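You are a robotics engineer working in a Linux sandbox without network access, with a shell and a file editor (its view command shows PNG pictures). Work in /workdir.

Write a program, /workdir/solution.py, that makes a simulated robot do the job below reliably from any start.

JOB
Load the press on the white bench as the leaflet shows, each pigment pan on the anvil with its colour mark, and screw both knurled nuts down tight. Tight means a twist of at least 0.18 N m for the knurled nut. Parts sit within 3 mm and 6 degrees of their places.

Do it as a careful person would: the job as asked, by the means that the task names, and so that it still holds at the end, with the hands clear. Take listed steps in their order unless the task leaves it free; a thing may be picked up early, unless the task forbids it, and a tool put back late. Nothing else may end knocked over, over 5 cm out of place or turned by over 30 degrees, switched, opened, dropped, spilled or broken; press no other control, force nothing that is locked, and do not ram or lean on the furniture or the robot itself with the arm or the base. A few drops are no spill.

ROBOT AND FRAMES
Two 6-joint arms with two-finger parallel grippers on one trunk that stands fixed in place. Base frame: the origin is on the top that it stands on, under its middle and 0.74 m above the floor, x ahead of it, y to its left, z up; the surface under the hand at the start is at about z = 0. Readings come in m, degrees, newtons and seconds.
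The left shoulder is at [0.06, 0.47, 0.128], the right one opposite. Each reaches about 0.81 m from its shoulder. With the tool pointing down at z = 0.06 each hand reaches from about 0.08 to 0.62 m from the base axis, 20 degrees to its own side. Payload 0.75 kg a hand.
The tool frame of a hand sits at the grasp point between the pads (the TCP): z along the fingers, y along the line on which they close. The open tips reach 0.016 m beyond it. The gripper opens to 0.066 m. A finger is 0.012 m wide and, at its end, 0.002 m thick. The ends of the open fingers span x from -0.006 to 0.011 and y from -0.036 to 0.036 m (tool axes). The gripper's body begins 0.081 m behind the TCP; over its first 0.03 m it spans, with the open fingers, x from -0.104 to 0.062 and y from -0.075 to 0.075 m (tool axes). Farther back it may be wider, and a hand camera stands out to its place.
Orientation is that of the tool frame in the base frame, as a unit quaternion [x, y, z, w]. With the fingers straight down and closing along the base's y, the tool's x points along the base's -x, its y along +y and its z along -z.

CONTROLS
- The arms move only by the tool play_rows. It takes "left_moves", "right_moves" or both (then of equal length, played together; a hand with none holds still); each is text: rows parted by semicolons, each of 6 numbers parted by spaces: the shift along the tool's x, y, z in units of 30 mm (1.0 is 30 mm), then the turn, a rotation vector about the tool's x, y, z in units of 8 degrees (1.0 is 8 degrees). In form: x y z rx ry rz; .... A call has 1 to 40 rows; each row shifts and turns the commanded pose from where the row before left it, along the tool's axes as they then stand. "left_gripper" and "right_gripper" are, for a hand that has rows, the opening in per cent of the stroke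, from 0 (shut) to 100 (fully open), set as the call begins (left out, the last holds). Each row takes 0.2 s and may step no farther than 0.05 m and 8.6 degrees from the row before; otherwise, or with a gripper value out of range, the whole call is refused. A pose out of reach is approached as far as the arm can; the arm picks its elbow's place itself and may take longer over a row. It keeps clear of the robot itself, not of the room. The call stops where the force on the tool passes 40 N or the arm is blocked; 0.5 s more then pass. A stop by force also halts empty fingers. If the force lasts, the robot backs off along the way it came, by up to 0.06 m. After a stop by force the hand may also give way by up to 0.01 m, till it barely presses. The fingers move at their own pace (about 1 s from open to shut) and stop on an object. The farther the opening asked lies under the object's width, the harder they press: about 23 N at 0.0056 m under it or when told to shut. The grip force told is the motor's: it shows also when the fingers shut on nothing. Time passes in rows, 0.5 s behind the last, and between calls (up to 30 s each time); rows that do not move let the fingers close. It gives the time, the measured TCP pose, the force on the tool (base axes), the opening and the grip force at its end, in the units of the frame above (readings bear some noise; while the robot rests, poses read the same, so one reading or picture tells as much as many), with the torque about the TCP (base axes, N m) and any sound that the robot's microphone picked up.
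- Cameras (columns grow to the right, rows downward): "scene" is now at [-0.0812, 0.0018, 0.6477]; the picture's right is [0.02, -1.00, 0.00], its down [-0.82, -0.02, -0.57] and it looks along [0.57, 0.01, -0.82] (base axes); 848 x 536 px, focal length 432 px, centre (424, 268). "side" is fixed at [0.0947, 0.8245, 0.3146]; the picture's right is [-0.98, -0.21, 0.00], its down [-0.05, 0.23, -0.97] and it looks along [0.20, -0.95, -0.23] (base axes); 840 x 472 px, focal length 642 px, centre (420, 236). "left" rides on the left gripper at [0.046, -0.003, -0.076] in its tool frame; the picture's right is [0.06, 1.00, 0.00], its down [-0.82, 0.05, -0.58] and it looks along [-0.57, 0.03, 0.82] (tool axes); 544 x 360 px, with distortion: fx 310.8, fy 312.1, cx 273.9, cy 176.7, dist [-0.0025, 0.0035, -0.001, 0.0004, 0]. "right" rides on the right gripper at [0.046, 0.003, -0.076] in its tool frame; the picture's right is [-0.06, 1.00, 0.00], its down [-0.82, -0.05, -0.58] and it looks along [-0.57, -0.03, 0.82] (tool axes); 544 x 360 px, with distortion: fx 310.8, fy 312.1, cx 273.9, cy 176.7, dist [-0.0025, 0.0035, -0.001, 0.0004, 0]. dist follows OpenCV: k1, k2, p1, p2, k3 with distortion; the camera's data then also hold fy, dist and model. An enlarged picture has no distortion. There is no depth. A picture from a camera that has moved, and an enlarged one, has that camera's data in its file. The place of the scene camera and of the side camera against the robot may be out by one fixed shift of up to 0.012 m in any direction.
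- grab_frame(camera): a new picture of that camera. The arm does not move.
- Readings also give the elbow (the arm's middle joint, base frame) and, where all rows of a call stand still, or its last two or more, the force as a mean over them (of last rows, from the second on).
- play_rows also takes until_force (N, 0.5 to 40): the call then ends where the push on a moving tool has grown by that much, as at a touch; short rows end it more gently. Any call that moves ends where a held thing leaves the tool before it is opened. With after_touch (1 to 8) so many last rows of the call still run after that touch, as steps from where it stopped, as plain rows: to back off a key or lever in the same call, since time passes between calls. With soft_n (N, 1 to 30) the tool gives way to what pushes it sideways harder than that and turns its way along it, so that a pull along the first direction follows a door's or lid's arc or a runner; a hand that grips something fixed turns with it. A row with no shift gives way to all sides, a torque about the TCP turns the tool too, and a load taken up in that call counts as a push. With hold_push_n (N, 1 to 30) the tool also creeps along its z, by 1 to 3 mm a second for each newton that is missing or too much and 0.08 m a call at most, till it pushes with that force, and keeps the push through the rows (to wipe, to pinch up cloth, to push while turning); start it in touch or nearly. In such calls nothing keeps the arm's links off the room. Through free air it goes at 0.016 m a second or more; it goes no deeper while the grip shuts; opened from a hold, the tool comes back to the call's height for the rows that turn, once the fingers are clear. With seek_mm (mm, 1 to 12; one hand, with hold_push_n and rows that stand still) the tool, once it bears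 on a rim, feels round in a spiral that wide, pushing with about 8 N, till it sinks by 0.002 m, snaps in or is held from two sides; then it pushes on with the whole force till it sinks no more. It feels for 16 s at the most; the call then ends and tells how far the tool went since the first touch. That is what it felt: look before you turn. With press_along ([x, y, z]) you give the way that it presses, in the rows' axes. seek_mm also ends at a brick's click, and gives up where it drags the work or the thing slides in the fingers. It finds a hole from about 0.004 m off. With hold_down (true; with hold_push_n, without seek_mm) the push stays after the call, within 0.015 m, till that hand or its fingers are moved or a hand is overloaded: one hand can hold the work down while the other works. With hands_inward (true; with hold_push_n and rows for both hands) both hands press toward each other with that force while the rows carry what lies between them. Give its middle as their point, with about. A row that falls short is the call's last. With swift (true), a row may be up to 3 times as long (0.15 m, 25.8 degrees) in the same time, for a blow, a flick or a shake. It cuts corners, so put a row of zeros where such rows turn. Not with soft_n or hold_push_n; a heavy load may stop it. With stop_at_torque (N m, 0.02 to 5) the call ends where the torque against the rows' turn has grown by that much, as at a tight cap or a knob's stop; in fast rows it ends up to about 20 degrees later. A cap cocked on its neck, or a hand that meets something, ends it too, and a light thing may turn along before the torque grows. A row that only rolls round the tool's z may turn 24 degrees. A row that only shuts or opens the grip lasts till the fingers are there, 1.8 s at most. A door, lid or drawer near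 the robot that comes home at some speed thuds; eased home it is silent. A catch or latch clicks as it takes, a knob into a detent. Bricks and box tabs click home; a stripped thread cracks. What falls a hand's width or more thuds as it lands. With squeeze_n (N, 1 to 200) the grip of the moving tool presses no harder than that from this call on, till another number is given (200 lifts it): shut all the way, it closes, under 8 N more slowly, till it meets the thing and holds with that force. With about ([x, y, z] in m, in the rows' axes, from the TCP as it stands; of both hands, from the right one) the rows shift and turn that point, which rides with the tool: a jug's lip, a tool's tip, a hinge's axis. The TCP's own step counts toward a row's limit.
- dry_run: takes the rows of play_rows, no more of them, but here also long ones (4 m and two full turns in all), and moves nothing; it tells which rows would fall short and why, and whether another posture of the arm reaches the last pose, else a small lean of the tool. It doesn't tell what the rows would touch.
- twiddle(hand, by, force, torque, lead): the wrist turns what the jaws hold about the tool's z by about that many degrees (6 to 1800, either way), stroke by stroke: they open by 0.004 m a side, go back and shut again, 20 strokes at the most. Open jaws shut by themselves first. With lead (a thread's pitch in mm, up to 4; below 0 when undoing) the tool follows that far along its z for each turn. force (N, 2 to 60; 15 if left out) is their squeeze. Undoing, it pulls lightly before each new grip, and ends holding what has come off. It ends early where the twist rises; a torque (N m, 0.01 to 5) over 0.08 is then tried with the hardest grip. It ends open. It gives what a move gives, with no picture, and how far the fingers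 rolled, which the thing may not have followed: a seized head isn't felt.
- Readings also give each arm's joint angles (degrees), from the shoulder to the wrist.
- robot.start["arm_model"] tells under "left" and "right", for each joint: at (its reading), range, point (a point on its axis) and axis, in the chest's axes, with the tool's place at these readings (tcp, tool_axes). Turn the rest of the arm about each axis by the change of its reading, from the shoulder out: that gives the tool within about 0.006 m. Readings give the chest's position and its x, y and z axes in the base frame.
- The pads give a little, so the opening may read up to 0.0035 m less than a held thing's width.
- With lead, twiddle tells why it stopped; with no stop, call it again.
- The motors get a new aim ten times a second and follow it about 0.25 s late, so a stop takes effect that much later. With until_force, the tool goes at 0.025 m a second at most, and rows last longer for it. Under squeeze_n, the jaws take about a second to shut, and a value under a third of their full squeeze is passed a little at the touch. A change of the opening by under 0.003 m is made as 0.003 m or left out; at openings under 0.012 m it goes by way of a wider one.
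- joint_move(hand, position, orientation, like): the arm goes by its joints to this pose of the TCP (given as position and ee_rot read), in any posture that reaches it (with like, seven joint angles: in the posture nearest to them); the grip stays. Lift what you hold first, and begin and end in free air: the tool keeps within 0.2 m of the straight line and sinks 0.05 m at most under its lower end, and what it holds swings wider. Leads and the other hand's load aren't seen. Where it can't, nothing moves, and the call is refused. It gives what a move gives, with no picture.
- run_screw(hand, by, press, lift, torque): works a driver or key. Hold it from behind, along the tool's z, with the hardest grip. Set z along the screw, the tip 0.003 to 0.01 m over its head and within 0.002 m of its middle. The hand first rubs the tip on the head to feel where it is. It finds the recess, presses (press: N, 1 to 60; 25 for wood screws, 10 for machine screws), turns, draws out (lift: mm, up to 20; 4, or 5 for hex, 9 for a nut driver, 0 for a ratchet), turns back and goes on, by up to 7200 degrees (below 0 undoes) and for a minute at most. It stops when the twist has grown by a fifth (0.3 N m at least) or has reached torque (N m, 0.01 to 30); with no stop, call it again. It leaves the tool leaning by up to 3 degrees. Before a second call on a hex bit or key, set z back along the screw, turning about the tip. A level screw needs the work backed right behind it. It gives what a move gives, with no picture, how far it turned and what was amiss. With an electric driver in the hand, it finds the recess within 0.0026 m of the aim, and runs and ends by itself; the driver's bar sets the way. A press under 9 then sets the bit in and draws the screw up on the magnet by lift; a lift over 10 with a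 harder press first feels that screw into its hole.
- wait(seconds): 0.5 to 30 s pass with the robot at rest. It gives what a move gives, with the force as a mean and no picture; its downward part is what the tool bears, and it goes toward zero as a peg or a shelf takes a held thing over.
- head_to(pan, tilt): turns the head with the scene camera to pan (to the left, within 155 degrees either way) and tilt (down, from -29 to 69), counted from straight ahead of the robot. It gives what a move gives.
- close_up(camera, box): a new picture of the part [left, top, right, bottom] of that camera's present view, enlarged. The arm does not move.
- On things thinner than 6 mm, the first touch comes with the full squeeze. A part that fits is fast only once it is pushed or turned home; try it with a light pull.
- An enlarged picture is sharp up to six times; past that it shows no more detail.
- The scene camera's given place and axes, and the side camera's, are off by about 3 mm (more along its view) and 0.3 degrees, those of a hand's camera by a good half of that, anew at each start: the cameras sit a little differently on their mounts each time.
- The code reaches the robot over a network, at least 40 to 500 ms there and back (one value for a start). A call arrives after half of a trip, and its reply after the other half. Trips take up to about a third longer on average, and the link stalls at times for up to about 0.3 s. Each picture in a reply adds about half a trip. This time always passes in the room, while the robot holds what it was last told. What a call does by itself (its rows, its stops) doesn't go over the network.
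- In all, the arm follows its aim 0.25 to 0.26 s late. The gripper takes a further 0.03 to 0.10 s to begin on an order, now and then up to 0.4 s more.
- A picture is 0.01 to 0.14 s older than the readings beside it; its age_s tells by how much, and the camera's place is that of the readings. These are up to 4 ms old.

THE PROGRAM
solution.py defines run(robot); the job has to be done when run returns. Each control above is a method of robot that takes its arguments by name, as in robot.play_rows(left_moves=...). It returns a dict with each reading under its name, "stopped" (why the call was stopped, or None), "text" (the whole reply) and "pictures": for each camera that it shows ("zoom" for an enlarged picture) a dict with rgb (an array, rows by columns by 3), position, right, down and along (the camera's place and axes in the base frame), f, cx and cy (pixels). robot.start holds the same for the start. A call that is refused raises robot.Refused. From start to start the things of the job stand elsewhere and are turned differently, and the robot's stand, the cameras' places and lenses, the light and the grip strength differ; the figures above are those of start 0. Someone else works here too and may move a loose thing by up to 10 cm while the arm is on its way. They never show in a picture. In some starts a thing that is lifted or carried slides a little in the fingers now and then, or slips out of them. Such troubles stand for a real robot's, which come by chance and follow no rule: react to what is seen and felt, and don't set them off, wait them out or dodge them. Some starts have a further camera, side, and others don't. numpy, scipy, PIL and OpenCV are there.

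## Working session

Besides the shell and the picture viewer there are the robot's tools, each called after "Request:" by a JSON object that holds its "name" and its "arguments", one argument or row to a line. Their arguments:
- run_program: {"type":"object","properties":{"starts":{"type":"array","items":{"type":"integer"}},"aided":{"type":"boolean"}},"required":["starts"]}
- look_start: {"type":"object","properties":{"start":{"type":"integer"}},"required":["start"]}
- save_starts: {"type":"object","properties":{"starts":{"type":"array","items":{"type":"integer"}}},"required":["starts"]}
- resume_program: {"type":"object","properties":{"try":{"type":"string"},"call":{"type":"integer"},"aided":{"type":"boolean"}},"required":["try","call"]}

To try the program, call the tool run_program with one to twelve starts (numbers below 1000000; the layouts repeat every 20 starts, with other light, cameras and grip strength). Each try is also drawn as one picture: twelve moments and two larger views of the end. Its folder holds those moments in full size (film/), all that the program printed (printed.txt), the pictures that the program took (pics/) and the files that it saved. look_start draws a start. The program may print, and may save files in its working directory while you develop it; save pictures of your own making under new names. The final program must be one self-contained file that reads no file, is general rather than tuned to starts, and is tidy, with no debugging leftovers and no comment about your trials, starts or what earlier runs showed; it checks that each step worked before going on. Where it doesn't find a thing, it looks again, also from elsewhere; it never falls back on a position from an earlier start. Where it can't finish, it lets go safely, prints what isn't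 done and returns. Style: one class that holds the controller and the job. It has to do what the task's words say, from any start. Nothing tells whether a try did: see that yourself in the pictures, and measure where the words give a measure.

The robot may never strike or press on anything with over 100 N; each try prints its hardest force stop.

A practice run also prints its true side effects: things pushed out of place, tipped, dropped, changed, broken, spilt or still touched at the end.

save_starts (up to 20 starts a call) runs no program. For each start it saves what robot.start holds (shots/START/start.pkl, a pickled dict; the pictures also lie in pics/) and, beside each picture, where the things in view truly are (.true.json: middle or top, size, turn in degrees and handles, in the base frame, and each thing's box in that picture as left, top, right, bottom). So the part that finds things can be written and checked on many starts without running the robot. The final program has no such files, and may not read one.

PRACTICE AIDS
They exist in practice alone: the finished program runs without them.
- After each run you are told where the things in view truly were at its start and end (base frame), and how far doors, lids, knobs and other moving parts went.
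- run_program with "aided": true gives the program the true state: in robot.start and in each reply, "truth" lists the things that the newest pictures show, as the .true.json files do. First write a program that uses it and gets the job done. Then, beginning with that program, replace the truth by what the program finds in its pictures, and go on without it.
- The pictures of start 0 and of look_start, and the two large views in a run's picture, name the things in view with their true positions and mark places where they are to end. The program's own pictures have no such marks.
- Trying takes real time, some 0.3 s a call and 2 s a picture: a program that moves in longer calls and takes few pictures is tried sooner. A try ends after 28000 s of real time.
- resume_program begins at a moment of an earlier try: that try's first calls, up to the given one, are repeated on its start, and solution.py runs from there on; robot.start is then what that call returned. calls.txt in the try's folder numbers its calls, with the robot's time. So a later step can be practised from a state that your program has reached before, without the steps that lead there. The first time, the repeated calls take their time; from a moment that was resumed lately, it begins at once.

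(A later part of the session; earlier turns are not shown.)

```bash
cd /workdir; cat dev/p1_geom.py dev/p2_shapes.py dev/p4_hand.py; cat dev/build.sh dev/res.sh dev/drop.py
```

```text
"""Loads the three-pan press. Lengths are in millimetres and poses are 4x4 matrices."""
from functools import cache
from itertools import permutations, product
from math import cos, sin
from types import SimpleNamespace as Record

import cv2
import numpy as np
from scipy.spatial.transform import Rotation

inv = np.linalg.inv
norm = np.linalg.norm


# ---------------------------------------------------------------- poses

def rigid(rotation=None, position=(0, 0, 0)):
    pose = np.eye(4)
    if rotation is not None:
        pose[:3, :3] = rotation
    pose[:3, 3] = position
    return pose


def turned(rotvec):
    return cv2.Rodrigues(np.array(rotvec, float))[0]


def rotvec_of(matrix):
    return Rotation.from_matrix(matrix[:3, :3]).as_rotvec()


def standing(x=0.0, y=0.0, z=0.0, yaw=0.0):
    """Pose of something upright; yaw in radians."""
    return rigid(turned([0, 0, yaw]), (x, y, z))


def nudge(step):
    """Pose of a shift and a rotation vector."""
    return rigid(turned(step[3:]), step[:3])


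def step_of(pose):
    return np.r_[pose[:3, 3], rotvec_of(pose)]


def moved(pose, twist):
    """The pose shifted and turned about its own origin, both in the axes in which it is given."""
    return rigid(turned(twist[3:]) @ pose[:3, :3], pose[:3, 3] + twist[:3])


def twist_between(start, end):
    return np.r_[end[:3, 3] - start[:3, 3], rotvec_of(end[:3, :3] @ start[:3, :3].T)]


def shifted(pose, shift):
    return rigid(pose[:3, :3], pose[:3, 3] + shift)


def raised(pose, height):
    return shifted(pose, (0, 0, height))


def apply(pose, points):
    return np.asarray(points, float) @ pose[:3, :3].T + pose[:3, 3]


def yaw_of(pose):
    return np.arctan2(pose[1, 0], pose[0, 0])


def tilt_of(pose):
    return np.degrees(np.arccos(np.clip(pose[2, 2], -1, 1)))


def wrapped(angle, period=2 * np.pi):
    return (angle + period / 2) % period - period / 2


def spread(shift, depth, tilt, yaw):
    """Covariance of a pose from its standard deviations; the angles are given in degrees."""
    return np.diag(np.r_[shift, shift, depth, np.radians([tilt, tilt, yaw])] ** 2)


# ---------------------------------------------------------------- shapes
# A shape has edges to be matched in pictures and solids that hide things or can be hit.
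# An edge sample is a row: point, tangent, outward direction, kind of contrast, weight as a part of
# the outline, weight on the near side (where an upper edge only parts two faces of one colour), and
# the number of the loose piece that it belongs to, if any.

ANY, BRIGHT, DARK, TINT = range(4)
ANVILS, POSTS = (-48.0, 0.0, 48.0), (-86.0, 86.0)
BASE_TOP, ANVIL_TOP, SHOULDER_TOP, THREAD_END, POST_TOP, MARK_Y = 14.0, 22.0, 48.0, 70.0, 92.0, -28.0


def samples(points, tangents, outward, kind, weight):
    count = len(points)
    parts = [np.broadcast_to(np.array(a, float), (count, 3)) for a in (points, tangents, outward)]
    return np.hstack(parts + [np.tile(np.r_[kind, np.broadcast_to(weight, 2), 0], (count, 1))])


def ring(x, z, radius, count, kind=ANY, weight=1.0):
    angle = (np.arange(count) + 0.5) * 2 * np.pi / count
    out = np.c_[np.cos(angle), np.sin(angle), 0 * angle]
    return samples([x, 0, z] + radius * out, np.cross([0, 0, 1], out), out, kind, weight)


def line(start, end, count, outward, kind=ANY, weight=1.0):
    start, end = np.array(start, float), np.array(end, float)
    along = (np.arange(count)[:, None] + 1) / (count + 1)
    return samples(start + along * (end - start), (end - start) / norm(end - start), outward, kind, weight)


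def outline(x, y, z, half, counts, kind=ANY, weight=1.0):
    a, b = half
    return np.vstack([line((x - a, y + s * b, z), (x + a, y + s * b, z), counts[0], (0, s, 0), kind, weight)
                      for s in (-1, 1)]
                     + [line((x + s * a, y - b, z), (x + s * a, y + b, z), counts[1], (s, 0, 0), kind, weight)
                        for s in (-1, 1)])


def solid(x, low, high, size, holes=()):
    """An upright cylinder (size is a radius) or a box (size is two half widths), with bores."""
    return Record(x=x, low=low, high=high, size=size, holes=holes)


def shape(edges, walls, solids, height, radius, round_=True, rough=0.09):
    return Record(edges=np.vstack(edges), walls=walls, solids=solids, height=height, radius=radius, round=round_,
                  rough=rough)


def press_shape():
    edges = [outline(0, 0, BASE_TOP - 0.3, (104.8, 35.8), (36, 12), DARK, (1, 0.3)),
             outline(0, 0, 2.3, (104.8, 35.8), (18, 6), DARK, 0.3)]
    walls, solids = [], [solid(0, 2.3, BASE_TOP - 0.3, (104.8, 35.8))]
    for x in ANVILS:
        edges += [ring(x, ANVIL_TOP - 0.3, 12.9, 32, BRIGHT),
                  outline(x, MARK_Y, BASE_TOP, (14.05, 5.1), (8, 4), TINT)]
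        solids.append(solid(x, BASE_TOP, ANVIL_TOP - 0.3, 12.9))
    for x in POSTS:
        edges += [ring(x, SHOULDER_TOP - 0.1, 7.95, 16, ANY, 0.6), ring(x, POST_TOP, 2.9, 10, ANY, 0.6)]
        walls += [(x, BASE_TOP + 4, SHOULDER_TOP, 8.0, 7, ANY), (x, SHOULDER_TOP, POST_TOP - 1.5, 3.93, 16, ANY)]
        solids += [solid(x, BASE_TOP, SHOULDER_TOP - 0.1, 8.0), solid(x, SHOULDER_TOP, POST_TOP - 0.8, 3.93)]
    return shape(edges, walls, solids, POST_TOP, 111.0, False)


def plate_shape():
    edges = [outline(0, 0, 6, (100, 18), (50, 8), TINT, (1, 0.25)), outline(0, 0, 0, (100, 18), (50, 8), TINT, 0.75)]
    edges += [ring(x, 6, 6.8, 24) for x in ANVILS]
    edges += [ring(x, 18, r, 16) for x in POSTS for r in (9.5, 4.6)]
    solids = [solid(0, 0, 6, (100, 18), [(x, 6.8) for x in ANVILS] + [(x, 4.6) for x in POSTS])]
    solids += [solid(x, 6, 18, 9.5, [(x, 4.6)]) for x in POSTS]
    return shape(edges, [(x, 6, 18, 9.5, 2, ANY) for x in POSTS], solids, 18.0, 102.0, False)


def bar_shape():
    edges = [outline(0, 0, 9.9, (99.9, 11.9), (50, 10), ANY, (1, 0.25)), outline(0, 0, 0.2, (100, 12), (50, 10), ANY, 0.75)]
    edges += [ring(x, 9.9, 4.75, 24) for x in POSTS]
    return shape(edges, [], [solid(0, 0.2, 9.9, (100, 12), [(x, 4.75) for x in POSTS])], 10.0, 101.0, False)


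SHAPES = {
    "press": press_shape(),
    "pan": shape([ring(0, 4, 12.2, 64, TINT), ring(0, 4, 13.0, 40, BRIGHT, 0.5)], [],
                 [solid(0, 0.5, 4, 13.0)], 4.0, 13.0),
    "collar": shape([ring(0, 21.4, 19, 56), ring(0, 22, 15.45, 36, ANY, 0.5), ring(0, 20.2, 13.6, 48),
                     ring(0, 0.5, 19, 32, ANY, 0.3), ring(0, 1.8, 13.6, 24, ANY, 0.3)],
                    [(0, 1, 21, 19, 2, ANY)], [solid(0, 1.8, 20.2, 19, [(0, 13.6)])], 22.0, 19.0),
    "tile": shape([ring(0, 6.1, 12.5, 64, ANY, (1, 0)), ring(0, 0.9, 12.5, 64), ring(0, 7, 11.6, 48, ANY, 0.4)], [],
                  [solid(0, 0.9, 6.1, 12.5)], 7.0, 12.5),
    "plunger": shape([ring(0, 7.7, 12.6, 48), ring(0, 0.5, 12.6, 36, ANY, 0.7), ring(0, 33, 4.0, 20),
                      ring(0, 30.2, 6.1, 20, ANY, 0.5)], [(0, 10, 30, 6.0, 10, ANY)],
                     [solid(0, 0.5, 7.7, 12.5), solid(0, 7.7, 30.4, 6.0)], 33.0, 12.5),
    "plate": plate_shape(),
    "bar": bar_shape(),
    "nut": shape([ring(0, 15, 13.55, 56, ANY, (1, 0.4)), ring(0, 15, 4.3, 32), ring(0, 5.5, 14.1, 48, ANY, 0.8)],
                 [(0, 6, 14, 14.1, 2, ANY)], [solid(0, 5.5, 14.2, 14.1, [(0, 4.3)]), solid(0, 0, 5.5, 7.6, [(0, 4.3)])],
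                 15.0, 14.4, rough=0.25),
}


def joined(body, other, x, z):
    """A shape with another one standing on it as a loose piece, less the rims of its close-fitting holes."""
    edges = other.edges * np.r_[np.ones(10), 0.6, 0.6, 0] + np.r_[x, 0, z, np.zeros(9), body.edges[:, 12].max() + 1]
    edges = edges[distance_to(edges[:, :3], [s for s in body.solids if s.high > z + 3]) > 1.2]
    solids = [solid(x + s.x, z + s.low, z + s.high, s.size, [(x + at, r) for at, r in s.holes]) for s in other.solids]
    return shape([body.edges, edges], body.walls, body.solids + solids, body.height, body.radius, False)


def level_edges(body, eye):
    """The fixed edges of a shape, with the weights that they have from this side."""
    edges = body.edges.copy()
    near = ((eye - edges[:, :3]) * edges[:, 6:9]).sum(1) > 0
    edges[near, 10] = edges[near, 11]
    return edges[edges[:, 10] > 0]


def edges_seen_from(body, eye):
    """The fixed edges of a shape and the outlines of its round walls."""
    edges = [level_edges(body, eye)]
    for x, low, high, radius, count, kind in body.walls:
        towards = np.arctan2(eye[1], eye[0] - x)
        opening = np.arccos(min(1.0, radius / np.hypot(eye[0] - x, eye[1])))
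        for angle in (towards - opening, towards + opening):
            out = np.array([np.cos(angle), np.sin(angle), 0])
            edges.append(line([x, 0, low] + radius * out, [x, 0, high] + radius * out, count, out, kind))
    return np.vstack(edges)


def hidden(points, eye, solids, slack):
    """Which points lie behind the solids, these being grown by slack."""
    ray = eye - points
    ray[np.abs(ray) < 1e-9] = 1e-9

    def slab(axis, low, high):
        a, b = (low - points[:, axis]) / ray[:, axis], (high - points[:, axis]) / ray[:, axis]
        return np.minimum(a, b), np.maximum(a, b)

    def tube(x, radius):
        start = points[:, :2] - (x, 0)
        a, b = (ray[:, :2] ** 2).sum(1), (start * ray[:, :2]).sum(1)
        square = b * b - a * ((start ** 2).sum(1) - radius ** 2)
        root = np.sqrt(np.maximum(square, 0))
        return np.where(square > 0, (-b - root) / a, 9), np.where(square > 0, (root - b) / a, -9)

    result = np.zeros(len(points), bool)
    for part in solids:
        spans = [slab(2, part.low - slack, part.high + slack)]
        if np.isscalar(part.size):
            spans.append(tube(part.x, part.size + slack))
        else:
            a, b = np.add(part.size, slack)
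            spans += [slab(0, part.x - a, part.x + a), slab(1, -b, b)]
        enter = np.maximum(np.max([s[0] for s in spans], 0), 0)
        leave = np.minimum(np.min([s[1] for s in spans], 0), 1)
        behind = leave > enter
        for x, radius in part.holes:
            a, b = tube(x, radius - slack)
            behind &= (a > enter) | (b < leave)
        result |= behind
    return result


def distance_to(points, solids):
    """Distance from points to the nearest of the solids; bores count as filled."""
    best = np.full(points.shape[:-1], np.inf)
    for part in solids:
        x, y = points[..., 0] - part.x, points[..., 1]
        gaps = [np.maximum(part.low - points[..., 2], points[..., 2] - part.high)]
        if np.isscalar(part.size):
            gaps.append(np.hypot(x, y) - part.size)
        else:
            gaps += [np.abs(x) - part.size[0], np.abs(y) - part.size[1]]
        gaps = np.array(gaps)
        best = np.minimum(best, norm(np.maximum(gaps, 0), axis=0) + np.minimum(gaps.max(0), 0))
    return best


# The finger on the side of +y in the tool frame, y counted from its pad.
TIP_NEAR, TIP_FAR, TIP_Z = 8.4, -1.6, 16.3
TIP_MIDDLE = (TIP_NEAR + TIP_FAR) / 2
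FINGER_EDGES = (((TIP_NEAR, 0.1, TIP_Z - 0.1), (TIP_FAR, 0.1, TIP_Z + 0.1), 10, (0, -1, 0)),
                ((TIP_FAR, 0.1, TIP_Z + 0.1), (-9.1, 0.1, -30.1), 24, (0, -1, 0)),
                ((TIP_NEAR, 1.5, TIP_Z - 0.1), (14.8, 15.2, -15.1), 24, (1, 1, 1)))
FINGER_HULLS = (((TIP_NEAR, 0, TIP_Z), (TIP_NEAR, 1.5, TIP_Z), (TIP_FAR, 0, TIP_Z), (19.5, 25, -38), (19.5, 0, -38),
                 (-19, 3.6, -55), (-19, 45, -55), (19.5, 45, -55)),
                ((20, 0, -36), (20, 30, -36), (28, 0, -47), (28, 34, -47), (28, 0, -58), (28, 34, -58),
                 (0, 4, -58), (0, 34, -58)))


def on_finger(points, side, opening):
    return (np.array(points, float) + (0, opening / 2, 0)) * (1, side, 1)


def fingers_shape(opening):
    edges = [line(on_finger(a, side, opening), on_finger(b, side, opening), count, np.multiply(out, (1, side, 1)), DARK)
             for side in (-1, 1) for a, b, count, out in FINGER_EDGES]
    return shape(edges, [], [], TIP_Z, 40, False)



# ---------------------------------------------------------------- the arm and the hand

FULL_OPENING = 66.0
EASY_BEND, LEAST_BEND = 36.0, 25.0
LIFT = np.array([0.3, 1, 1, -2])
UP, DOWN = np.sign(LIFT), -np.sign(LIFT)


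def arm_links(model, chest):
    shoulder, elbow, wrist = np.array(model["point"])[[1, 3, 5]] * 1000
    return Record(shoulder=shoulder + chest, upper=norm(elbow - shoulder), fore=norm(wrist - elbow),
                  hand=norm(np.array(model["tcp"]) * 1000 - wrist))


def wrist_from_shoulder(links, tool):
    return tool[:3, 3] - links.hand * tool[:3, 2] - links.shoulder


def posture(links, tool):
    """Bend of the elbow, pitch and roll of the wrist in degrees; the bend is 0 beyond reach."""
    ray = wrist_from_shoulder(links, tool)
    bend = np.arccos(np.clip((ray @ ray - links.upper ** 2 - links.fore ** 2) / (2 * links.upper * links.fore), -1, 1))
    dip = np.arctan2(links.upper * sin(bend), links.fore + links.upper * cos(bend))
    forearm = turned(np.array([-ray[1], ray[0], 0]) / norm(ray[:2]) * dip) @ ray / norm(ray)
    x, y, z = forearm @ tool[:3, :3]
    return np.degrees([bend, np.arctan2(np.hypot(x, y), z), np.arctan2(-y, -x)])


def within_reach(links, tool, bend):
    """The pose, drawn towards the shoulder as far as is needed to keep the elbow bent."""
    ray = wrist_from_shoulder(links, tool)
    longest = links.upper ** 2 + links.fore ** 2 + 2 * links.upper * links.fore * cos(np.radians(bend))
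    excess = max(0.0, 1 - np.sqrt(max(longest - ray[2] ** 2, 1.0)) / norm(ray[:2]))
    return shifted(tool, -excess * ray * (1, 1, 0))


def joint_angles(links, tool):
    """The angles of base, shoulder, elbow and wrist in degrees, counted leftward and upward."""
    ray, bend = wrist_from_shoulder(links, tool), np.radians(posture(links, tool)[0])
    shoulder = np.arctan2(ray[2], norm(ray[:2])) + np.arctan2(links.fore * sin(bend), links.upper + links.fore * cos(bend))
    pitch = np.arctan2(tool[2, 2], tool[:2, 2] @ ray[:2] / norm(ray[:2]))
    return np.degrees([np.arctan2(ray[1], ray[0]), shoulder, -bend, pitch - shoulder + bend])


def swing(links, tool, turns):
    """The pose after these four joints have turned by so many degrees."""
    base, shoulder = np.radians(joint_angles(links, tool)[:2])
    across = np.array([sin(base), -cos(base), 0])
    elbow = links.upper * np.array([cos(shoulder) * cos(base), cos(shoulder) * sin(base), sin(shoulder)])
    joints = ((0, np.array([0, 0, 1])), (0, across), (elbow, across), (wrist_from_shoulder(links, tool), across))
    for (point, axis), turn in reversed(list(zip(joints, np.radians(turns)))):
        centre = links.shoulder + point
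        tool = rigid(turned(turn * axis), centre) @ shifted(tool, -centre)
    return tool


def led(links, tool, ways, lift=0.0):
    """The command for a pose, or for a lift above it, that leads the joints against friction on their ways."""
    reach = norm(tool[:2, 3] - links.shoulder[:2])
    ahead, back = np.array([(0.2, 0.0055 * max(reach - 230, 0), 0.5, 0.0), (-0.15, -0.45, -0.2, -0.2)])
    lead = (ahead + back) / 2 + ways * (ahead - back) / 2
    return swing(links, tool, lead + np.degrees(lift / (reach + 260)) * LIFT)


def bearing(links, position):
    return np.arctan2(position[1] - links.shoulder[1], position[0] - links.shoulder[0])


def swivel(links, tool):
    """How far the hand is turned about the vertical from the arm's own direction."""
    return wrapped(np.arctan2(-tool[0, 1], tool[1, 1]) - bearing(links, tool[:3, 3]))


def swung(links, start, end, stride):
    """Poses from start to end that keep a held thing upright and do not wind the wrist up."""
    swivels = np.array([swivel(links, start), swivel(links, end)])
    headings = swivels + [bearing(links, start[:3, 3]), bearing(links, end[:3, 3])]
    first, last = (standing(yaw=-yaw) @ rigid(pose[:3, :3]) for yaw, pose in zip(headings, (start, end)))
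    lean = rotvec_of(inv(first) @ last)
    count = int(max(norm(end[:3, 3] - start[:3, 3]) / stride,
                    (abs(headings[1] - headings[0]) + norm(lean)) / np.radians(7))) + 1
    poses = []
    for share in np.arange(1, count + 1) / count:
        position = start[:3, 3] + share * (end[:3, 3] - start[:3, 3])
        yaw = bearing(links, position) + np.interp(share, (0, 1), swivels)
        poses.append(standing(*position, yaw) @ first @ rigid(turned(share * lean)))
    return poses


def straight(start, end, stride):
    twist = twist_between(start, end)
    count = int(max(norm(twist[:3]) / stride, norm(twist[3:]) / np.radians(7.5))) + 1
    return [moved(start, twist * k / count) for k in range(1, count + 1)]


def vantage(tool):
    """The pose drawn back, where the tool leans, so far that it points at what lay under it."""
    return shifted(tool, tool[:3, 2] * (1, 1, 0) * (tool[2, 3] - 55) / tool[2, 2])


def holding(height, lean):
    """Pose of the tool in the frame of a part whose axis meets the finger ends at that height."""
    turn = turned([0, -np.radians(lean), 0]) @ np.diag([-1.0, 1, -1])
    return rigid(turn, (0, 0, height)) @ rigid(None, (-TIP_MIDDLE - np.clip(lean / 12, -2, 2), 0, -TIP_Z))


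@cache
def hand_points(opening):
    """Points on those sides of the fingers, rail, camera and bracket that can meet something."""
    points = []
    for z in np.arange(TIP_Z, -66, -4.0):
        half, thick = (np.interp(-z, (-TIP_Z, 20, 36, 47, 66), sizes)
                       for sizes in ((5, 12.5, 17, 25, 26), (1.5, 17.5, 25, 34, 38)))
        xs, ys = np.linspace(-half, half, int(half / 3) + 2), np.linspace(0, thick, int(thick / 6) + 2)
        rim = [(x, y) for x in xs for y in ys if abs(x) == half or y in (0, thick)]
        points += [on_finger((TIP_MIDDLE + x, y, z), side, opening) for x, y in rim for side in (-1, 1)]
    for low, high, half, z in ((-26, 30, 75, -68), (34, 62, 14, -64), (-108, -30, 24, -95)):
        points += [(x, y, z) for x in np.linspace(low, high, (high - low) // 7 + 1)
                   for y in np.linspace(-half, half, half // 4 + 1)]
    return np.array(points)
#!/bin/sh
# build.sh final | debug [extra.py]
cd /workdir/dev
if [ "$1" = final ]; then cat p[0-9]_*.py > ../solution.py; else cat p[0-9]_*.py debug.py $2 > ../solution.py; fi
python3 -m py_compile ../solution.py && rm -rf ../__pycache__
#!/bin/sh
# res.sh RUN CALL [extra.py]
cd /workdir/dev; echo "RESUME = '/workdir/runs/$1/state$(printf %04d $2).pkl'" > /tmp/extra.py; [ -n "$3" ] && cat $3 >> /tmp/extra.py; ./build.sh debug /tmp/extra.py

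import random
_play = Debug.play
def play(s, arm, commands, opening=None, **o):
    key = len(s.steps); st = s.__dict__.setdefault('drops', {})
    if arm.held and arm.held.kind in DROP and opening is None:
        if key not in st: st[key] = random.Random(hash((key, round(float(s.press.pose[0, 3]))))).randint(*DROP_ROWS)
        k = st[key]
        if k >= 0:
            if k < len(commands) - 2:
                st[key] = -1
                if k: _play(s, arm, commands[:k], None, **o)
                p = s.where(arm.held)
                L('NOTE drop', arm.held.kind, p[:3, 3].round(), 'on press', (inv(s.press.pose) @ p)[:2, 3].round())
                _play(s, arm, commands[k:k + 2], arm.opening + 14)
                _play(s, arm, [raised(arm.reading, 15), raised(arm.reading, 30)] + [raised(arm.reading, 30)] * 2)
                _play(s, arm, [arm.command] * 5, 0)
                arm.command, arm.bias = arm.reading, np.zeros(6)
                return False
            st[key] = max(k - len(commands), 0)
    return _play(s, arm, commands, opening, **o)
Debug.play = play
_install = Debug.install
def install(s, kind, slot):
    bad = s.__dict__.setdefault('bad', set())
    if kind == 'tighten' or (slot in bad and kind != 'plate' and kind != 'bar'): return
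    try: _install(s, kind, slot)
    except Setback as e:
        L('NOTE GAVE UP', e); bad.add(slot); s.lost.clear()
        if kind in ('plate', 'bar') or any(a.held for a in s.arms): raise
Debug.install = install
```

```bash
cd /workdir; cat dev/debug.py; cat dev/sm.py; cat dev/t9.py; cat dev/rp.py | head -60; cat dev/dv.py
```

```text
import time, pickle, traceback, os
np.set_printoptions(precision=1, suppress=True, linewidth=200)
OBS = []
LOG = open('log.txt', 'w')
def dg(s): return np.r_[s[:3], np.degrees(s[3:])]
class Counting:
    def __init__(s, r): s.r = r; s.n = 0; s.t = 0; s.start = r.start; s.Refused = r.Refused
    def __getattr__(s, k):
        def f(**a):
            s.n += 1; x = getattr(s.r, k)(**a); s.t = x.get('time_s', s.t); s.last = x
            extra = [q for q in x if not any(w in q for w in ('_position', '_ee_rot', '_force', '_torque', '_grip_width', '_joint', '_elbow', 'chest', 'head pan', 'joints allow', 'time_s', 'text', 'pictures', 'stopped', 'taken', 'truth', 'mean force', 'times; it has'))]
            if x.get('stopped') and 'torque grew' not in x['stopped'] or extra: L('!!', k, x.get('stopped'), {q: x[q] for q in extra})
            return x
        return f
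def L(*a): print('%d/%.0f' % (R.n, R.t), *a, file=LOG, flush=True)
_fit = fit
def fit(*a):
    global LASTFIT
    LASTFIT = _fit(*a); return LASTFIT
class Debug(PressLoader):
    pic = None
    def flush(s):
        if s.pic is not None: cv2.imwrite('o%04d.jpg' % s.pic[0], s.pic[2][..., ::-1]); s.pic = None
    def observe(s, camera, view, frame, body, covers=(), demands=EXPECTED):
        guess, _, cov = s.relation(camera, frame)
        ok = super().observe(camera, view, frame, body, covers, demands); f = LASTFIT
        name = lambda b: next((k for k in SHAPES if SHAPES[k] is b), 'press' if b.solids else 'fingers')
        arm = camera.parent
        OBS.append(dict(n=R.n, loaded=len(STEPS) - len(s.steps), arm=arm and arm.name, reading=arm and arm.reading, world=s.where(frame), kind=name(body), guess=guess, cov=cov, covers=[(name(b), p) for b, p in covers], tool=inv(camera.pose) if arm else None, opening=arm and arm.opening, pose=f.pose, score=f.score, ok=ok, held=bool(arm) and arm.held is frame))
        if s.pic is None or s.pic[1] is not view:
            s.flush(); im = np.clip((view.rgb / 255) ** 0.75 * 255, 0, 255).astype(np.uint8); s.pic = (R.n, view, cv2.resize(im, None, fx=1.5, fy=1.5, interpolation=cv2.INTER_CUBIC))
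        for u in (traced(view, body, f.pose, covers).pixels + .5) * 1.5 - .5:
            cv2.circle(s.pic[2], (int(u[0] * 16), int(u[1] * 16)), 13, (0, 255, 255) if ok else (255, 0, 0), -1, cv2.LINE_AA, 4)
        if f.seen >= 10: L('   see', getattr(frame, 'kind', 'fingers'), 'ok' if ok else 'NO', '%.2f/%d/%.0f%s' % (f.score, f.seen, f.surprise, 'z' if view.focal[0] > 450 else ''), dg(step_of(inv(guess) @ f.pose)), 'sd', dg(np.sqrt(np.diag(cov))))
        return ok
    def move(s, arm, poses, opening=None, **o):
        r = super().move(arm, poses, opening, **o)
        L('      mv', len(poses), 'z%.1f' % poses[-1][2, 3], 'miss', dg(s.miss(arm, poses[-1])), 'bias', dg(arm.bias), 'F', np.array(R.last[arm.name + '_force']), 'w%.1f' % arm.opening, 'post', posture(arm.links, arm.reading).round())
        return r
    def approach(s, arm, goal, *a):
        super().approach(arm, goal, *a)
        L('      ap', 'z%.1f' % goal[2, 3], 'miss', dg(s.miss(arm, goal)), 'bias', dg(arm.bias), 'F', np.array(R.last[arm.name + '_force']), 'w%.1f' % arm.opening, 'post', posture(arm.links, arm.reading).round())
    def look(s, arm, thing):
        L('  look', thing.kind)
        super().look(arm, thing); L('  err', dg(twist_between(arm.reading, arm.pose)))
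    def measure_held(s, arm):
        r = super().measure_held(arm); L('  held' if r else 'NOTE held unseen', dg(step_of(arm.held.pose @ holding(arm.held.part.grip, 0)))); return r
    def plan(s, thing, slot):
        t = time.time(); p = super().plan(thing, slot)
        L('PLAN', thing.kind, slot, p.arm.name, 'cost %.1f' % p.cost, 'lean %.0f' % np.degrees(np.arcsin(p.grip[0, 2])), 'rest', None if p.rest is None else p.rest[:2, 3], '%.1fs' % (time.time() - t)); return p
    def stroke_plan(s, nut):
        p = super().stroke_plan(nut); L('PLAN strokes', p.arm.name, 'cost %.1f' % p.cost, 'lean %.0f' % np.degrees(np.arcsin(p.grip[0, 2])), 'turn %.0f' % np.degrees(p.yaws[0] - p.yaws[-1])); return p
    def sweep(s, arm, poses, *a, **k):
        ok = super().sweep(arm, poses, *a, **k); r = R.last; s.peak = arm.twist
        L('  sweep', dg(s.miss(arm, poses[-1])), 'F', np.array(r[arm.name + '_force']), 'T %.2f' % arm.twist, 'w%.1f' % arm.opening, ok); return ok
    def stroke(s, nut, plan, drag, firm):
        p = s.where(nut)[:3, 3]; r = super().stroke(nut, plan, drag, firm); L('  stroke from', p, 'drag', drag[:2], 'z %.1f' % s.nut_heights[nut.slot], firm, r); return r
    def is_down(s, arm, nut):
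        z = s.nut_heights[nut.slot]; r = super().is_down(arm, nut); L('SEATED down', r, nut.pose[:3, 3], 'counted %.1f' % z, 'T %.2f' % s.peak); return r
    def inspect(s, thing):
        super().inspect(thing); L('NOTE lies', thing.kind, thing.pose[:3, 3].round(), 'tilt %.0f' % tilt_of(thing.pose), 'on press', (inv(s.press.pose) @ thing.pose)[:2, 3].round(), thing.grounded)
    def retreat(s, setback):
        L('SETBACK', setback); super().retreat(setback)
    def prepare(s):
        if 'RESUME' not in globals(): super().prepare()
    def is_seated(s, arm, thing, slot):
        r = super().is_seated(arm, thing, slot); L('SEATED', thing.kind, r, thing.pose[:3, 3] - (slot, 0, thing.part.seat), 'tilt %.1f' % tilt_of(thing.pose)); return r
    def survey(s, kind):
        L('SURVEY'); old = list(s.things)
        try: super().survey(kind)
        finally: L('found' if not old else 'NOTE found', [(t.kind, s.where(t)[:3, 3].round().astype(int).tolist(), round(tilt_of(t.pose))) for t in s.things if not any(t is o for o in old)])
    def install(s, kind, slot):
        s.flush(); L('STEP', kind, slot)
        if s.bench: s.save()
        return super().install(kind, slot)
    def save(s):
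            keep = [a.wide for a in s.arms], s.bench.view
            def slim(v): return Record(**{**v.__dict__, 'rgb': v.rgb.astype(np.uint8), 'channels': None, 'gain': None})
            for a in s.arms: a.wide = slim(a.wide)
            s.bench.view = slim(s.bench.view)
            pickle.dump({k: v for k, v in s.__dict__.items() if k not in ('robot', 'pic')}, open('state%04d.pkl' % R.n, 'wb'))
            for a, w in zip(s.arms, keep[0]): a.wide = w
            s.bench.view = keep[1]
def wrap(name):
    def f(s, *a, **k):
        L(' ' + name, *[x for x in a if isinstance(x, (int, float, str))])
        r = getattr(PressLoader, name)(s, *a, **k)
        if isinstance(r, (int, float)): L(' ' + name, '-> %.1f' % r)
        return r
    setattr(Debug, name, f)
for _n in WRAP if 'WRAP' in globals() else 'pick put_down sight insert slide_down settle lower tighten travel set_grip'.split(): wrap(_n)
def run(robot):
    global R
    R = Counting(robot); d = Debug.__new__(Debug) if 'RESUME' in globals() else Debug(R); d.robot = R
    try:
        if 'RESUME' in globals():
            d.__dict__.update(pickle.load(open(RESUME, 'rb'))); d.bench.view.rgb = d.bench.view.rgb.astype(np.float32)
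            d.shapes['press'] = SHAPES['press']
            for k, x in STEPS[:len(STEPS) - len(d.steps)]:
                if k not in ('tile', 'nut', 'tighten'): d.shapes['press'] = joined(d.shapes['press'], SHAPES[k], x, PARTS[k].seat)
            for k in SHAPES:
                if k != 'press': d.shapes[k] = SHAPES[k]
            for t in d.things: t.body, t.part = d.shapes[t.kind], PARTS[t.kind]
            d.nut_heights = {x: z for x, z in d.nut_heights.items() if ('nut', x) not in d.steps}
            d.__dict__.setdefault('lost', {})
            for t in d.things: t.__dict__.setdefault('origin', None); t.__dict__.setdefault('stray', False); t.__dict__.setdefault('grounded', True)
            R.n = int(RESUME[-8:-4])
        d.work()
    finally: d.flush(); L('END'); pickle.dump(OBS, open('obs.pkl', 'wb'))
import sys,re
# compact summary of a log: sm.py rundir [from to regex]
def tidy(l): return re.sub(r' +',' ',l).replace('[ ','[').replace(' ]',']')
if len(sys.argv)>2 and sys.argv[2].isdigit():
    L=open(sys.argv[1]+'/log.txt').read().splitlines()
    a,b=int(sys.argv[2]),int(sys.argv[3]); pat=sys.argv[4] if len(sys.argv)>4 else '.'
    for l in L:
        if a<=int(l.split('/')[0])<=b and re.search(pat,l): print(tidy(l)[:170])
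else:
  for run in sys.argv[1:]:
    print('==',run); o=''
    for l in map(tidy,open(run+'/log.txt').read().splitlines()):
        w=l.split(); n=w[0].split('/')[0]
        if w[1]=='STEP': o+='\n'*(w[2:4] in (['collar','-48.0'],['tile','-48.0'],['plunger','-48.0'],['plate','0.0'],['nut','-86.0'],['nut','86.0']))+' | %s %s'%(n,w[2])
        elif w[1]=='PLAN' and w[2]=='strokes': o+=' %s%s/%s'%(w[3][0],w[7],w[9])
        elif w[1]=='PLAN': o+=' %s%s'%(w[4][0],w[8])+(' REST' if w[10]!='None' else '')
        elif w[1]=='SEATED': o+=' '+('' if w[3]=='True' else 'NOT ')+' '.join(w[4:]).replace('tilt ','t')
        elif re.search(r'SETBACK|!!|NOTE|END',l): o+='\n    '+l[:150]+'\n   '
    print(re.sub(r'\n +\n','\n',o))
# hunt test on a picture: t9.py pic kind x y yaw
from dv import *
f,kind=sys.argv[1:3]; x,y,yaw=map(float,sys.argv[3:6]); v=make_view(load(f)); body=SHAPES[kind]; eye=v.pose; t=time.time()
if body.round: A=[np.eye(4)]+[standing(yaw=a)@nudge([0,0,0,0,tl,0]) for tl,c in ((0.45,6),(1.45,18)) for a in np.arange(c)*2*np.pi/c]
else: A=[standing(yaw=np.radians(yaw+a))@nudge([0,0,0,0,p,0]) for a in np.arange(-40,41,2.5) for p in (0,.2,-.2,.4,-.4)]
c=np.array([x,y,45.]); ray=(eye[:3,3]-c)/norm(eye[:3,3]-c)
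P=[inv(eye)@shifted(a,c+ray*d) for a in A for d in np.linspace(-80,80,3 if body.round else 9)]
r=rummage(v,body,P,90,2); print(len(P),time.time()-t)
for s,p in r[:8]:
    for _ in range(3): m=refine(v,body,p,p,spread(15,15,8,4)); p=m.pose
    w=eye@p; print('%.2f %.2f/%d'%(s,m.score,m.seen),w[:3,3],'tilt %.0f yaw %.0f'%(tilt_of(w),np.degrees(yaw_of(w))))
print(time.time()-t)
# replay observations: rp.py RUN kind [from to [draw]]
from dv import *
def pictures(run):
    pics=sorted([f[:-4] for f in glob.glob(run+'/pics/*.png') if '/000_' not in f],key=lambda f:int(os.path.basename(f).split('_')[0]))
    calls=[int(l.split()[0]) for l in open(run+'/calls.txt') if 'grab_frame' in l or 'close_up' in l]
    return dict(zip(calls[::-1],pics[::-1]))
@cache
def loaded(n):
    b=SHAPES['press']
    for k,x in STEPS[:n]:
        if k not in ('tile','nut','tighten'): b=joined(b,SHAPES[k],x,PARTS[k].seat)
    return b
def view_of(P,o):
    v=make_view(load(P[o['n']]))
    if o['tool'] is not None and o['kind']!='fingers': mask_fingers(v,o['tool'],o['opening'])
    return v
if __name__=='__main__':
    run,kind=sys.argv[1:3]; a,b=(int(sys.argv[3]),int(sys.argv[4])) if len(sys.argv)>3 else (0,9999)
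    P=pictures(run); ims=[]
    for o in pickle.load(open(run+'/obs.pkl','rb')):
        if o['kind']==kind and a<=o['n']<=b and o['tool'] is not None and o['score']>0.2:
            v=view_of(P,o); cov=[(SHAPES[k],p) for k,p in o['covers']]
            body=loaded(o['loaded']) if kind=='press' else SHAPES[kind]; f=fit(v,body,o['guess'],o['cov'],cov)
            print(o['n'],'z' if v.focal[0]>450 else 'w','held' if o['held'] else '','%.2f->%.2f/%d/%.0f'%(o['score'],f.score,f.seen,f.surprise),dg(step_of(inv(o['guess'])@f.pose)).round(1),'old',dg(step_of(inv(o['guess'])@o['pose'])).round(1))
            ims.append(draw(v,[(body,f.pose,cov)],1.1,str(o['n'])))
    if len(sys.argv)>5: tile(ims[-6:],3,'/tmp/m.png')
import os,json,pickle,glob,sys,time
D=os.path.dirname(os.path.abspath(__file__))
exec(''.join(open(f).read() for f in sorted(glob.glob(D+'/p[0-9]_*.py'))))
from PIL import Image
np.set_printoptions(precision=2, suppress=True, linewidth=200)
def load(f):
    d=json.load(open(f+'.json')); d['rgb']=np.array(Image.open(f+'.png').convert('RGB')); return d
def draw(v,items,sc=1,text=''):
    im=v.rgb.astype(np.uint8).copy(); edge=v.free-cv2.erode(v.free,np.ones((3,3))); im[edge>0]=(255,0,0)
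    im=cv2.resize(im,None,fx=sc,fy=sc,interpolation=cv2.INTER_CUBIC if sc>1 else cv2.INTER_AREA)
    for k,(body,pose,covers) in enumerate(items):
        for u in (traced(v,body,pose,covers).pixels+.5)*sc-.5: cv2.circle(im,(int(u[0]*16),int(u[1]*16)),12,[(0,255,255),(255,255,0),(0,255,0)][k%3],-1,cv2.LINE_AA,4)
    cv2.putText(im,text,(3,14),0,0.45,(255,255,0),1)
    return im
def tile(ims,cols,out):
    H=max(i.shape[0] for i in ims);W=max(i.shape[1] for i in ims); m=np.zeros((H*((len(ims)+cols-1)//cols),W*cols,3),np.uint8)
    for k,i in enumerate(ims): m[H*(k//cols):H*(k//cols)+i.shape[0],W*(k%cols):W*(k%cols)+i.shape[1]]=i
    Image.fromarray(m).save(out)
def dg(s): return np.r_[s[:3],np.degrees(s[3:])]
```

```bash
cd /workdir; python3 dev/sm.py runs/033_start2 480 800 | cut -c1-220 | head -120; ls runs/033_start2 | head -20; ls runs/033_start2/pics | wc -l
```

```text
480/1029 ap z65.9 miss [0. 1.3 -0.6 0.1 0.2 -0.] bias [0.4 -0. -5.8 0.7 0.2 0.1] F [0.5 -0.9 4.1] w10.5 post [71. 70. -53.]
481/1032 ap z65.9 miss [-1.1 0.1 -0.1 -0.2 -0. -0.2] bias [0.4 1.1 -6.3 0.7 0.3 0.] F [0.5 0.3 3.4] w10.5 post [71. 71. -53.]
482/1034 ap z65.9 miss [-0.1 -0.1 0.3 -0.1 -0.1 0.1] bias [-0.3 1.2 -6.4 0.6 0.3 -0.1] F [1.1 -1.1 3.2] w10.5 post [71. 70. -53.]
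482/1034 lower 2.5
483/1035 mv 2 z63.1 miss [0.3 0.3 0.5 -0. -0. 0.1] bias [-0.3 1.2 -6.4 0.6 0.3 -0.] F [-0.4 -0.7 3.6] w10.5 post [72. 70. -53.]
484/1037 mv 2 z60.9 miss [-0.1 0.2 0.9 0.2 0.1 0.2] bias [-0.2 1.3 -6.4 0.6 0.2 0.] F [2.3 -3.9 6.6] w10.5 post [72. 69. -53.]
484/1037 lower -> -0.4
484/1037 set_grip 23.0
486/1040 mv 4 z84.8 miss [-1.6 -0.3 -1.4 0.3 0.2 -0.1] bias [-0.2 1.3 -6.4 0.6 0.2 0.] F [0.8 -2.5 -7.2] w22.5 post [70. 73. -53.]
486/1040 look press
487/1040 see press ok 0.66/370/3 [-0.2 -0.1 -0.3 -0.1 -0. 0.] sd [0.8 0.7 0.6 0.2 0.2 0.3]
487/1040 see nut NO 0.39/32/348 [45.9 248.9 93.9 -17.7 41.6 1.3] sd [0.9 0.8 1.1 0.4 0.4 3.]
487/1040 see plate NO 0.23/25/250 [86.5 6.5 25.3 -1.5 2.3 0.8] sd [0.8 1. 1.2 0.3 0.2 0.2]
487/1040 see plunger NO 0.15/16/204 [94.7 335.5 123. -30.8 2.2 0.9] sd [1. 0.9 1.3 0.4 0.5 3.]
487/1040 see plunger NO 0.19/11/189 [103.6 407.6 130.1 -17.6 30.8 0.1] sd [1.3 1.1 1.9 0.4 0.5 3.]
487/1040 err [1.4 4.8 2. -0.7 0.7 2.7]
488/1040 see plunger ok 0.80/100/0z [0.6 -0.1 -0.4 0.1 0. 0.] sd [1.6 1.5 1.6 3. 3. 1.]
488/1040 SEATED plunger True [0.5 -0.1 -0.1] tilt 0.1
488/1040 STEP plunger 0.0
488/1040 PLAN plunger 0.0 right cost 1.1 lean 8 rest None 0.1s
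488/1040 travel
489/1049 mv 27 z241.3 miss [-2.7 -2.1 -1.2 1.3 0.9 -0.1] bias [0. 0. 0. 0. 0. 0.] F [6.2 -2.9 3.5] w22.5 post [103. 92. -2.]
489/1049 pick 1.0471975511965976
489/1049 travel 23.0
490/1054 mv 20 z103.4 miss [0. -1.2 -4. -1.7 0.7 0.4] bias [0. 0. 0. 0. 0. 0.] F [-0.6 0.7 4.4] w23.1 post [128. 59. 14.]
490/1054 look plunger
491/1054 see plunger ok 0.68/102/1 [-0. -1.8 0.5 -0.4 -0.8 0.] sd [2.6 2.5 1.2 0.6 0.6 3.2]
491/1054 see nut ok 0.75/96/2 [0.7 -1.3 1.9 -1. -0.7 0.1] sd [1.3 1.4 1.2 0.6 0.6 3.]
491/1054 see nut NO 0.77/45/1 [-0. -0.1 1.1 -1.9 -0.7 -0.1] sd [0.7 0.6 1.1 0.5 0.6 3.]
491/1054 see plate ok 0.90/69/3 [-0.7 0.9 1.7 -0.6 0.2 -0.4] sd [0.7 0.7 1.1 0.4 0.4 0.3]
491/1054 see press NO 0.54/140/19 [22.6 0.6 8.3 0.3 -1. 0.3] sd [1. 1.2 1.6 0.3 0.3 0.3]
491/1054 err [0.3 9.7 1.6 0.3 -2. 2.7]
491/1054 settle 1.5 2.0
492/1059 ap z46.2 miss [-0.7 -3.9 -4.3 -1.5 0.6 -0.1] bias [0. 0. 0. 0. 0. 0.] F [0.8 0.6 4.8] w23.1 post [133. 44. 15.]
493/1061 ap z46.2 miss [-0. -0.5 -0.9 -0.1 0.4 0.1] bias [-0.4 -3.1 -3.9 -1.4 0.6 -0.1] F [0.5 1.3 5.] w23.1 post [133. 44. 14.]
494/1061 see plunger ok 0.78/101/1z [-0.4 -0.8 -0.5 -0.3 0.4 0.] sd [1. 1. 1.2 0.6 0.6 3.2]
494/1061 settle 1.1 1.1
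495/1064 ap z34.1 miss [-0.4 -1.6 -0.6 -0.1 0.1 0.2] bias [-0.4 -3.1 -3.9 -1.4 0.6 -0.1] F [0.9 0.5 4.6] w23.1 post [134. 41. 15.]
496/1067 ap z34.1 miss [-0.1 -0.3 -0.3 -0.1 0.3 -0.] bias [-0.8 -4.5 -4.4 -1.5 0.6 0.1] F [0.9 1.2 5.2] w23.1 post [134. 41. 15.]
496/1067 set_grip 0
498/1070 mv 5 z69.1 miss [3.1 1.1 2.9 0.1 -0.1 -0.] bias [-0.8 -4.5 -4.4 -1.5 0.6 0.1] F [1.7 1.3 -8.3] w10.8 post [132. 50. 14.]
498/1070 sight
498/1070 travel
499/1075 NOTE drop plunger [282. -49. 141.] on press [96. -2.]
500/1076 !! play_rows None {'heard': 'thud'}
502/1079 mv 25 z147.7 miss [14.6 40.8 -54.2 -2.1 1.8 0.9] bias [0. 0. 0. 0. 0. 0.] F [4.5 7.7 -0.4] w0.0 post [52. 84. 8.]
502/1079 set_grip 23.0
503/1081 SETBACK the plunger has slipped out of the fingers
504/1083 mv 4 z232.1 miss [2.8 1.4 -12.1 -1.2 0.4 -0.4] bias [0. 0. 0. 0. 0. 0.] F [-0.3 0.8 -6.] w23.1 post [48. 89. 8.]
504/1083 SURVEY
504/1083 travel
505/1087 mv 15 z241.3 miss [-0.2 1.4 0.4 -1.9 -0.2 -0.1] bias [0. 0. 0. 0. 0. 0.] F [1.9 1.4 5.6] w23.1 post [102. 94. 2.]
511/1088 see plunger ok 0.54/100/1z [-5.5 3.3 1. 2.8 8.2 2.3] sd [10.1 10.1 10.1 4.7 8. 7.2]
511/1088 NOTE found [('plunger', [268, -13, 9], 69)]
511/1088 travel 66.0
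512/1100 mv 21 z148.3 miss [-0.3 0.9 -1.4 -0.1 -0.3 0.1] bias [0. 0. 0. 0. 0. 0.] F [5.3 10.2 4.] w66.0 post [59. 86. -1.]
512/1100 look plunger
513/1100 see plunger NO 0.31/71/6 [2.2 -5.7 -0. -9.2 -4.8 -3.5] sd [10.3 6.9 4.4 2.7 5. 7.]
513/1100 see plunger NO 0.35/97/20 [-44.4 -0. 10.5 3.2 3.2 -0.1] sd [10.8 9.4 7.5 4. 5. 7.2]
514/1100 see plunger NO 0.34/98/15z [-24.7 4.7 -3.2 8.9 -7.4 2.7] sd [10.7 9.2 7.2 3.9 5. 7.1]
514/1100 SETBACK the plunger is not in sight
515/1104 mv 4 z180.3 miss [1.6 0.1 -9.7 -1. 0.5 -0.5] bias [0. 0. 0. 0. 0. 0.] F [1.2 1.8 -7.] w66.0 post [54. 91. -1.]
515/1104 SURVEY
515/1104 travel
516/1108 mv 18 z241.3 miss [-2.2 -1.4 -2.8 -2.2 0.7 -0.6] bias [0. 0. 0. 0. 0. 0.] F [7.4 2.4 4.9] w66.0 post [101. 95. 2.]
522/1110 see plunger ok 0.57/75/3z [-7. -4.3 1. -5.8 12.1 -3.2] sd [10.1 10.1 10.1 3.7 8. 7.7]
522/1110 NOTE found [('plunger', [280, 22, 9], 83)]
522/1110 travel 66.0
523/1122 mv 21 z148.3 miss [-1.1 -1.2 5.8 -0.7 -0.3 0.3] bias [0. 0. 0. 0. 0. 0.] F [6.1 -12.9 1.9] w66.0 post [57. 86. -2.]
523/1122 look plunger
524/1122 see plunger NO 0.40/89/4 [-6.8 -5.1 -0. -4.5 -4.6 -0.4] sd [10.3 6.6 4.6 2.5 5.3 8.2]
524/1122 see plunger ok 0.52/58/4 [3.1 -1.7 0.7 -3.1 -12. 0.4] sd [10.6 9.2 7.8 3.9 5.3 8.3]
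524/1122 see press ok 0.65/456/6 [-0.5 1. 0.1 0.4 0.4 -0.1] sd [2.5 2.5 1.8 0.8 0.7 0.7]
524/1122 see nut ok 0.73/96/1 [-1. 13.8 9.3 0.1 -0.3 -0.] sd [1.5 0.8 2.1 0.5 0.5 3.]
524/1122 see plate ok 0.81/202/2 [0.9 0.2 1.2 -0.6 0.2 -0.1] sd [0.8 0.4 0.8 0.4 0.3 0.2]
524/1122 see bar ok 0.85/96/1 [-3. -1.1 -1.9 -0.3 0.3 -0.1] sd [1. 0.5 0.8 0.4 0.3 0.2]
524/1122 see nut ok 0.71/96/2 [-1.1 26.9 13.8 -0.4 -0.6 0.] sd [0.3 0.9 0.6 0.4 0.5 3.]
524/1122 see plunger NO 0.41/23/172 [28.3 330.8 164.6 11.3 21.7 -0.5] sd [0.7 1.1 1.4 0.4 0.5 3.]
524/1122 err [1.9 5.5 2.5 -0.5 1.5 2.4]
525/1122 see plunger NO 0.36/81/2z [-1. -0. -0.4 -1.5 -4.2 -0.7] sd [5.1 1.9 1.2 2.9 3.1 8.1]
525/1122 look plunger
526/1122 see plunger ok 0.51/58/1 [3. 1.3 -0.3 -1.7 -4.1 -0.3] sd [5.1 1.9 1.2 2.9 3.1 8.1]
526/1122 see press NO 0.68/458/17 [-0. 0.3 -0.3 0.2 0.1 -0.1] sd [0.4 0.5 0.8 0.3 0.2 0.2]
526/1122 see nut ok 0.73/96/1 [-0.9 11.8 7.3 0.6 -0.2 -0.] sd [1. 0.8 1.3 0.5 0.5 3.]
526/1122 see plate ok 0.81/203/2 [1. 0.3 1.1 -0.6 0.2 -0.1] sd [0.8 0.4 0.7 0.3 0.2 0.1]
526/1122 see bar ok 0.86/97/0 [-3. -1.2 -1.7 -0.2 0.1 -0.] sd [1. 0.5 0.7 0.4 0.3 0.2]
526/1122 see nut ok 0.71/96/1 [-1. 21.9 11.3 -0.2 -0.4 -0.] sd [0.3 0.9 0.6 0.4 0.5 3.]
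526/1122 see plunger NO 0.44/25/175 [28.7 326.7 160.6 13.9 15.3 -0.2] sd [0.7 1. 1.4 0.4 0.5 3.]
526/1122 err [1.6 5.6 2.4 -0.6 1.3 2.4]
526/1122 NOTE lies plunger [277. 22. 7.] tilt 73 on press [29. -28.] False
526/1122 SETBACK the plunger lies where no hand can take it to its place
527/1130 mv 4 z172.7 miss [-1.4 -2.1 -6.7 0.7 0.4 -0.1] bias [0. 0. 0. 0. 0. 0.] F [1.5 -2.5 -5.3] w66.0 post [51. 91. -3.]
527/1130 SURVEY
527/1130 travel
528/1135 mv 18 z241.3 miss [-2.3 -1.1 -2. 1.3 0.8 -0.2] bias [0. 0. 0. 0. 0. 0.] F [6.1 -2.5 3.5] w66.0 post [103. 91. -1.]
534/1136 see plunger ok 0.56/73/2z [-5.2 -3. 0.4 -4.4 10.6 -2.4] sd [10. 10.1 10.1 3.6 8. 7.7]
534/1136 NOTE found [('plunger', [280, 22, 9], 83)]
534/1136 travel 66.0
535/1148 mv 21 z148.3 miss [-0.6 -0.7 5.3 -0.7 -0.3 0.] bias [0. 0. 0. 0. 0. 0.] F [5.8 -12.8 1.6] w66.0 post [57. 85. -1.]
535/1148 look plunger
536/1148 see plunger ok 0.50/99/16 [-13.2 -6.7 -2.4 -3.5 -5.9 -0.3] sd [10.4 6.4 4.4 2.4 5.3 8.3]
536/1148 see press ok 0.65/450/7 [0.3 0.7 -0.3 -0. 0. 0.] sd [0.4 0.5 0.8 0.2 0.2 0.2]
536/1148 see nut ok 0.72/95/4 [-1. 22.7 14.8 0.3 0.5 0.] sd [0.3 0.7 0.6 0.4 0.4 3.]
536/1148 see plate ok 0.81/206/5 [1.3 0. 1.6 -0.5 0.1 0.] sd [0.7 0.3 0.5 0.3 0.2 0.1]
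536/1148 see bar ok 0.86/101/1 [-5.3 -2.4 -2.9 -0.1 0.2 -0.1] sd [0.9 0.4 0.6 0.3 0.3 0.2]
536/1148 see nut ok 0.70/96/2 [-1.3 30.2 15.9 -0.2 0.7 0.] sd [0.3 0.8 0.5 0.4 0.4 3.]
536/1148 see plunger NO 0.38/25/180 [26.3 321.3 161.9 6. 38.6 -0.3] sd [0.6 1. 1.4 0.4 0.4 3.]
536/1148 err [1.9 4.8 2.3 -0.5 1.5 2.3]
537/1148 see plunger NO 0.31/96/9z [-6.7 -2.2 0.4 -2.8 -2.2 -2.5] sd [2. 0.7 0.2 2.1 3. 8.3]
537/1148 look plunger
538/1148 see plunger ok 0.48/97/4 [-7.6 -2.5 0.5 -2.8 -3.3 -0.7] sd [2. 0.7 0.3 2.1 3. 8.3]
538/1148 see press ok 0.65/450/5 [-0. 0.4 -0.6 -0.2 0. 0.] sd [0.3 0.3 0.7 0.2 0.1 0.1]
538/1148 see nut ok 0.73/95/5 [-1.1 22.5 14.2 0.2 0.8 0.] sd [0.3 0.7 0.6 0.4 0.4 3.]
538/1148 see plate ok 0.80/206/2 [0.9 0. 0.9 -0.4 0.1 0.] sd [0.7 0.3 0.5 0.2 0.2 0.1]
538/1148 see bar ok 0.86/101/1 [-5.4 -2.3 -3.1 -0. 0.2 -0.1] sd [0.9 0.4 0.6 0.3 0.3 0.2]
538/1148 see nut ok 0.71/96/3 [-1.4 31.3 16.4 -0.2 0.9 0.] sd [0.2 0.8 0.5 0.4 0.4 3.]
538/1148 see plunger NO 0.26/57/200 [17.2 147.8 64.6 -36.6 45.6 -0.3] sd [0.6 1. 1.4 0.4 0.4 3.]
538/1148 err [1.9 4.8 2.4 -0.5 1.5 2.3]
538/1148 NOTE lies plunger [277. 24. 12.] tilt 78 on press [26. -29.] False
538/1148 SETBACK the plunger lies where no hand can take it to its place
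calls.txt
film
film.png
log.txt
o0007.jpg
o0014.jpg
o0021.jpg
o0023.jpg
o0025.jpg
o0030.jpg
o0031.jpg
o0033.jpg
o0036.jpg
o0037.jpg
o0043.jpg
o0044.jpg
o0046.jpg
o0049.jpg
o0054.jpg
o0055.jpg
514Traceback (most recent call last):
  File "/workdir/dev/sm.py", line 8, in <module>
    if a<=int(l.split('/')[0])<=b and re.search(pat,l): print(tidy(l)[:170])
                                                        ~~~~~^^^^^^^^^^^^^^^
BrokenPipeError: [Errno 32] Broken pipe
```

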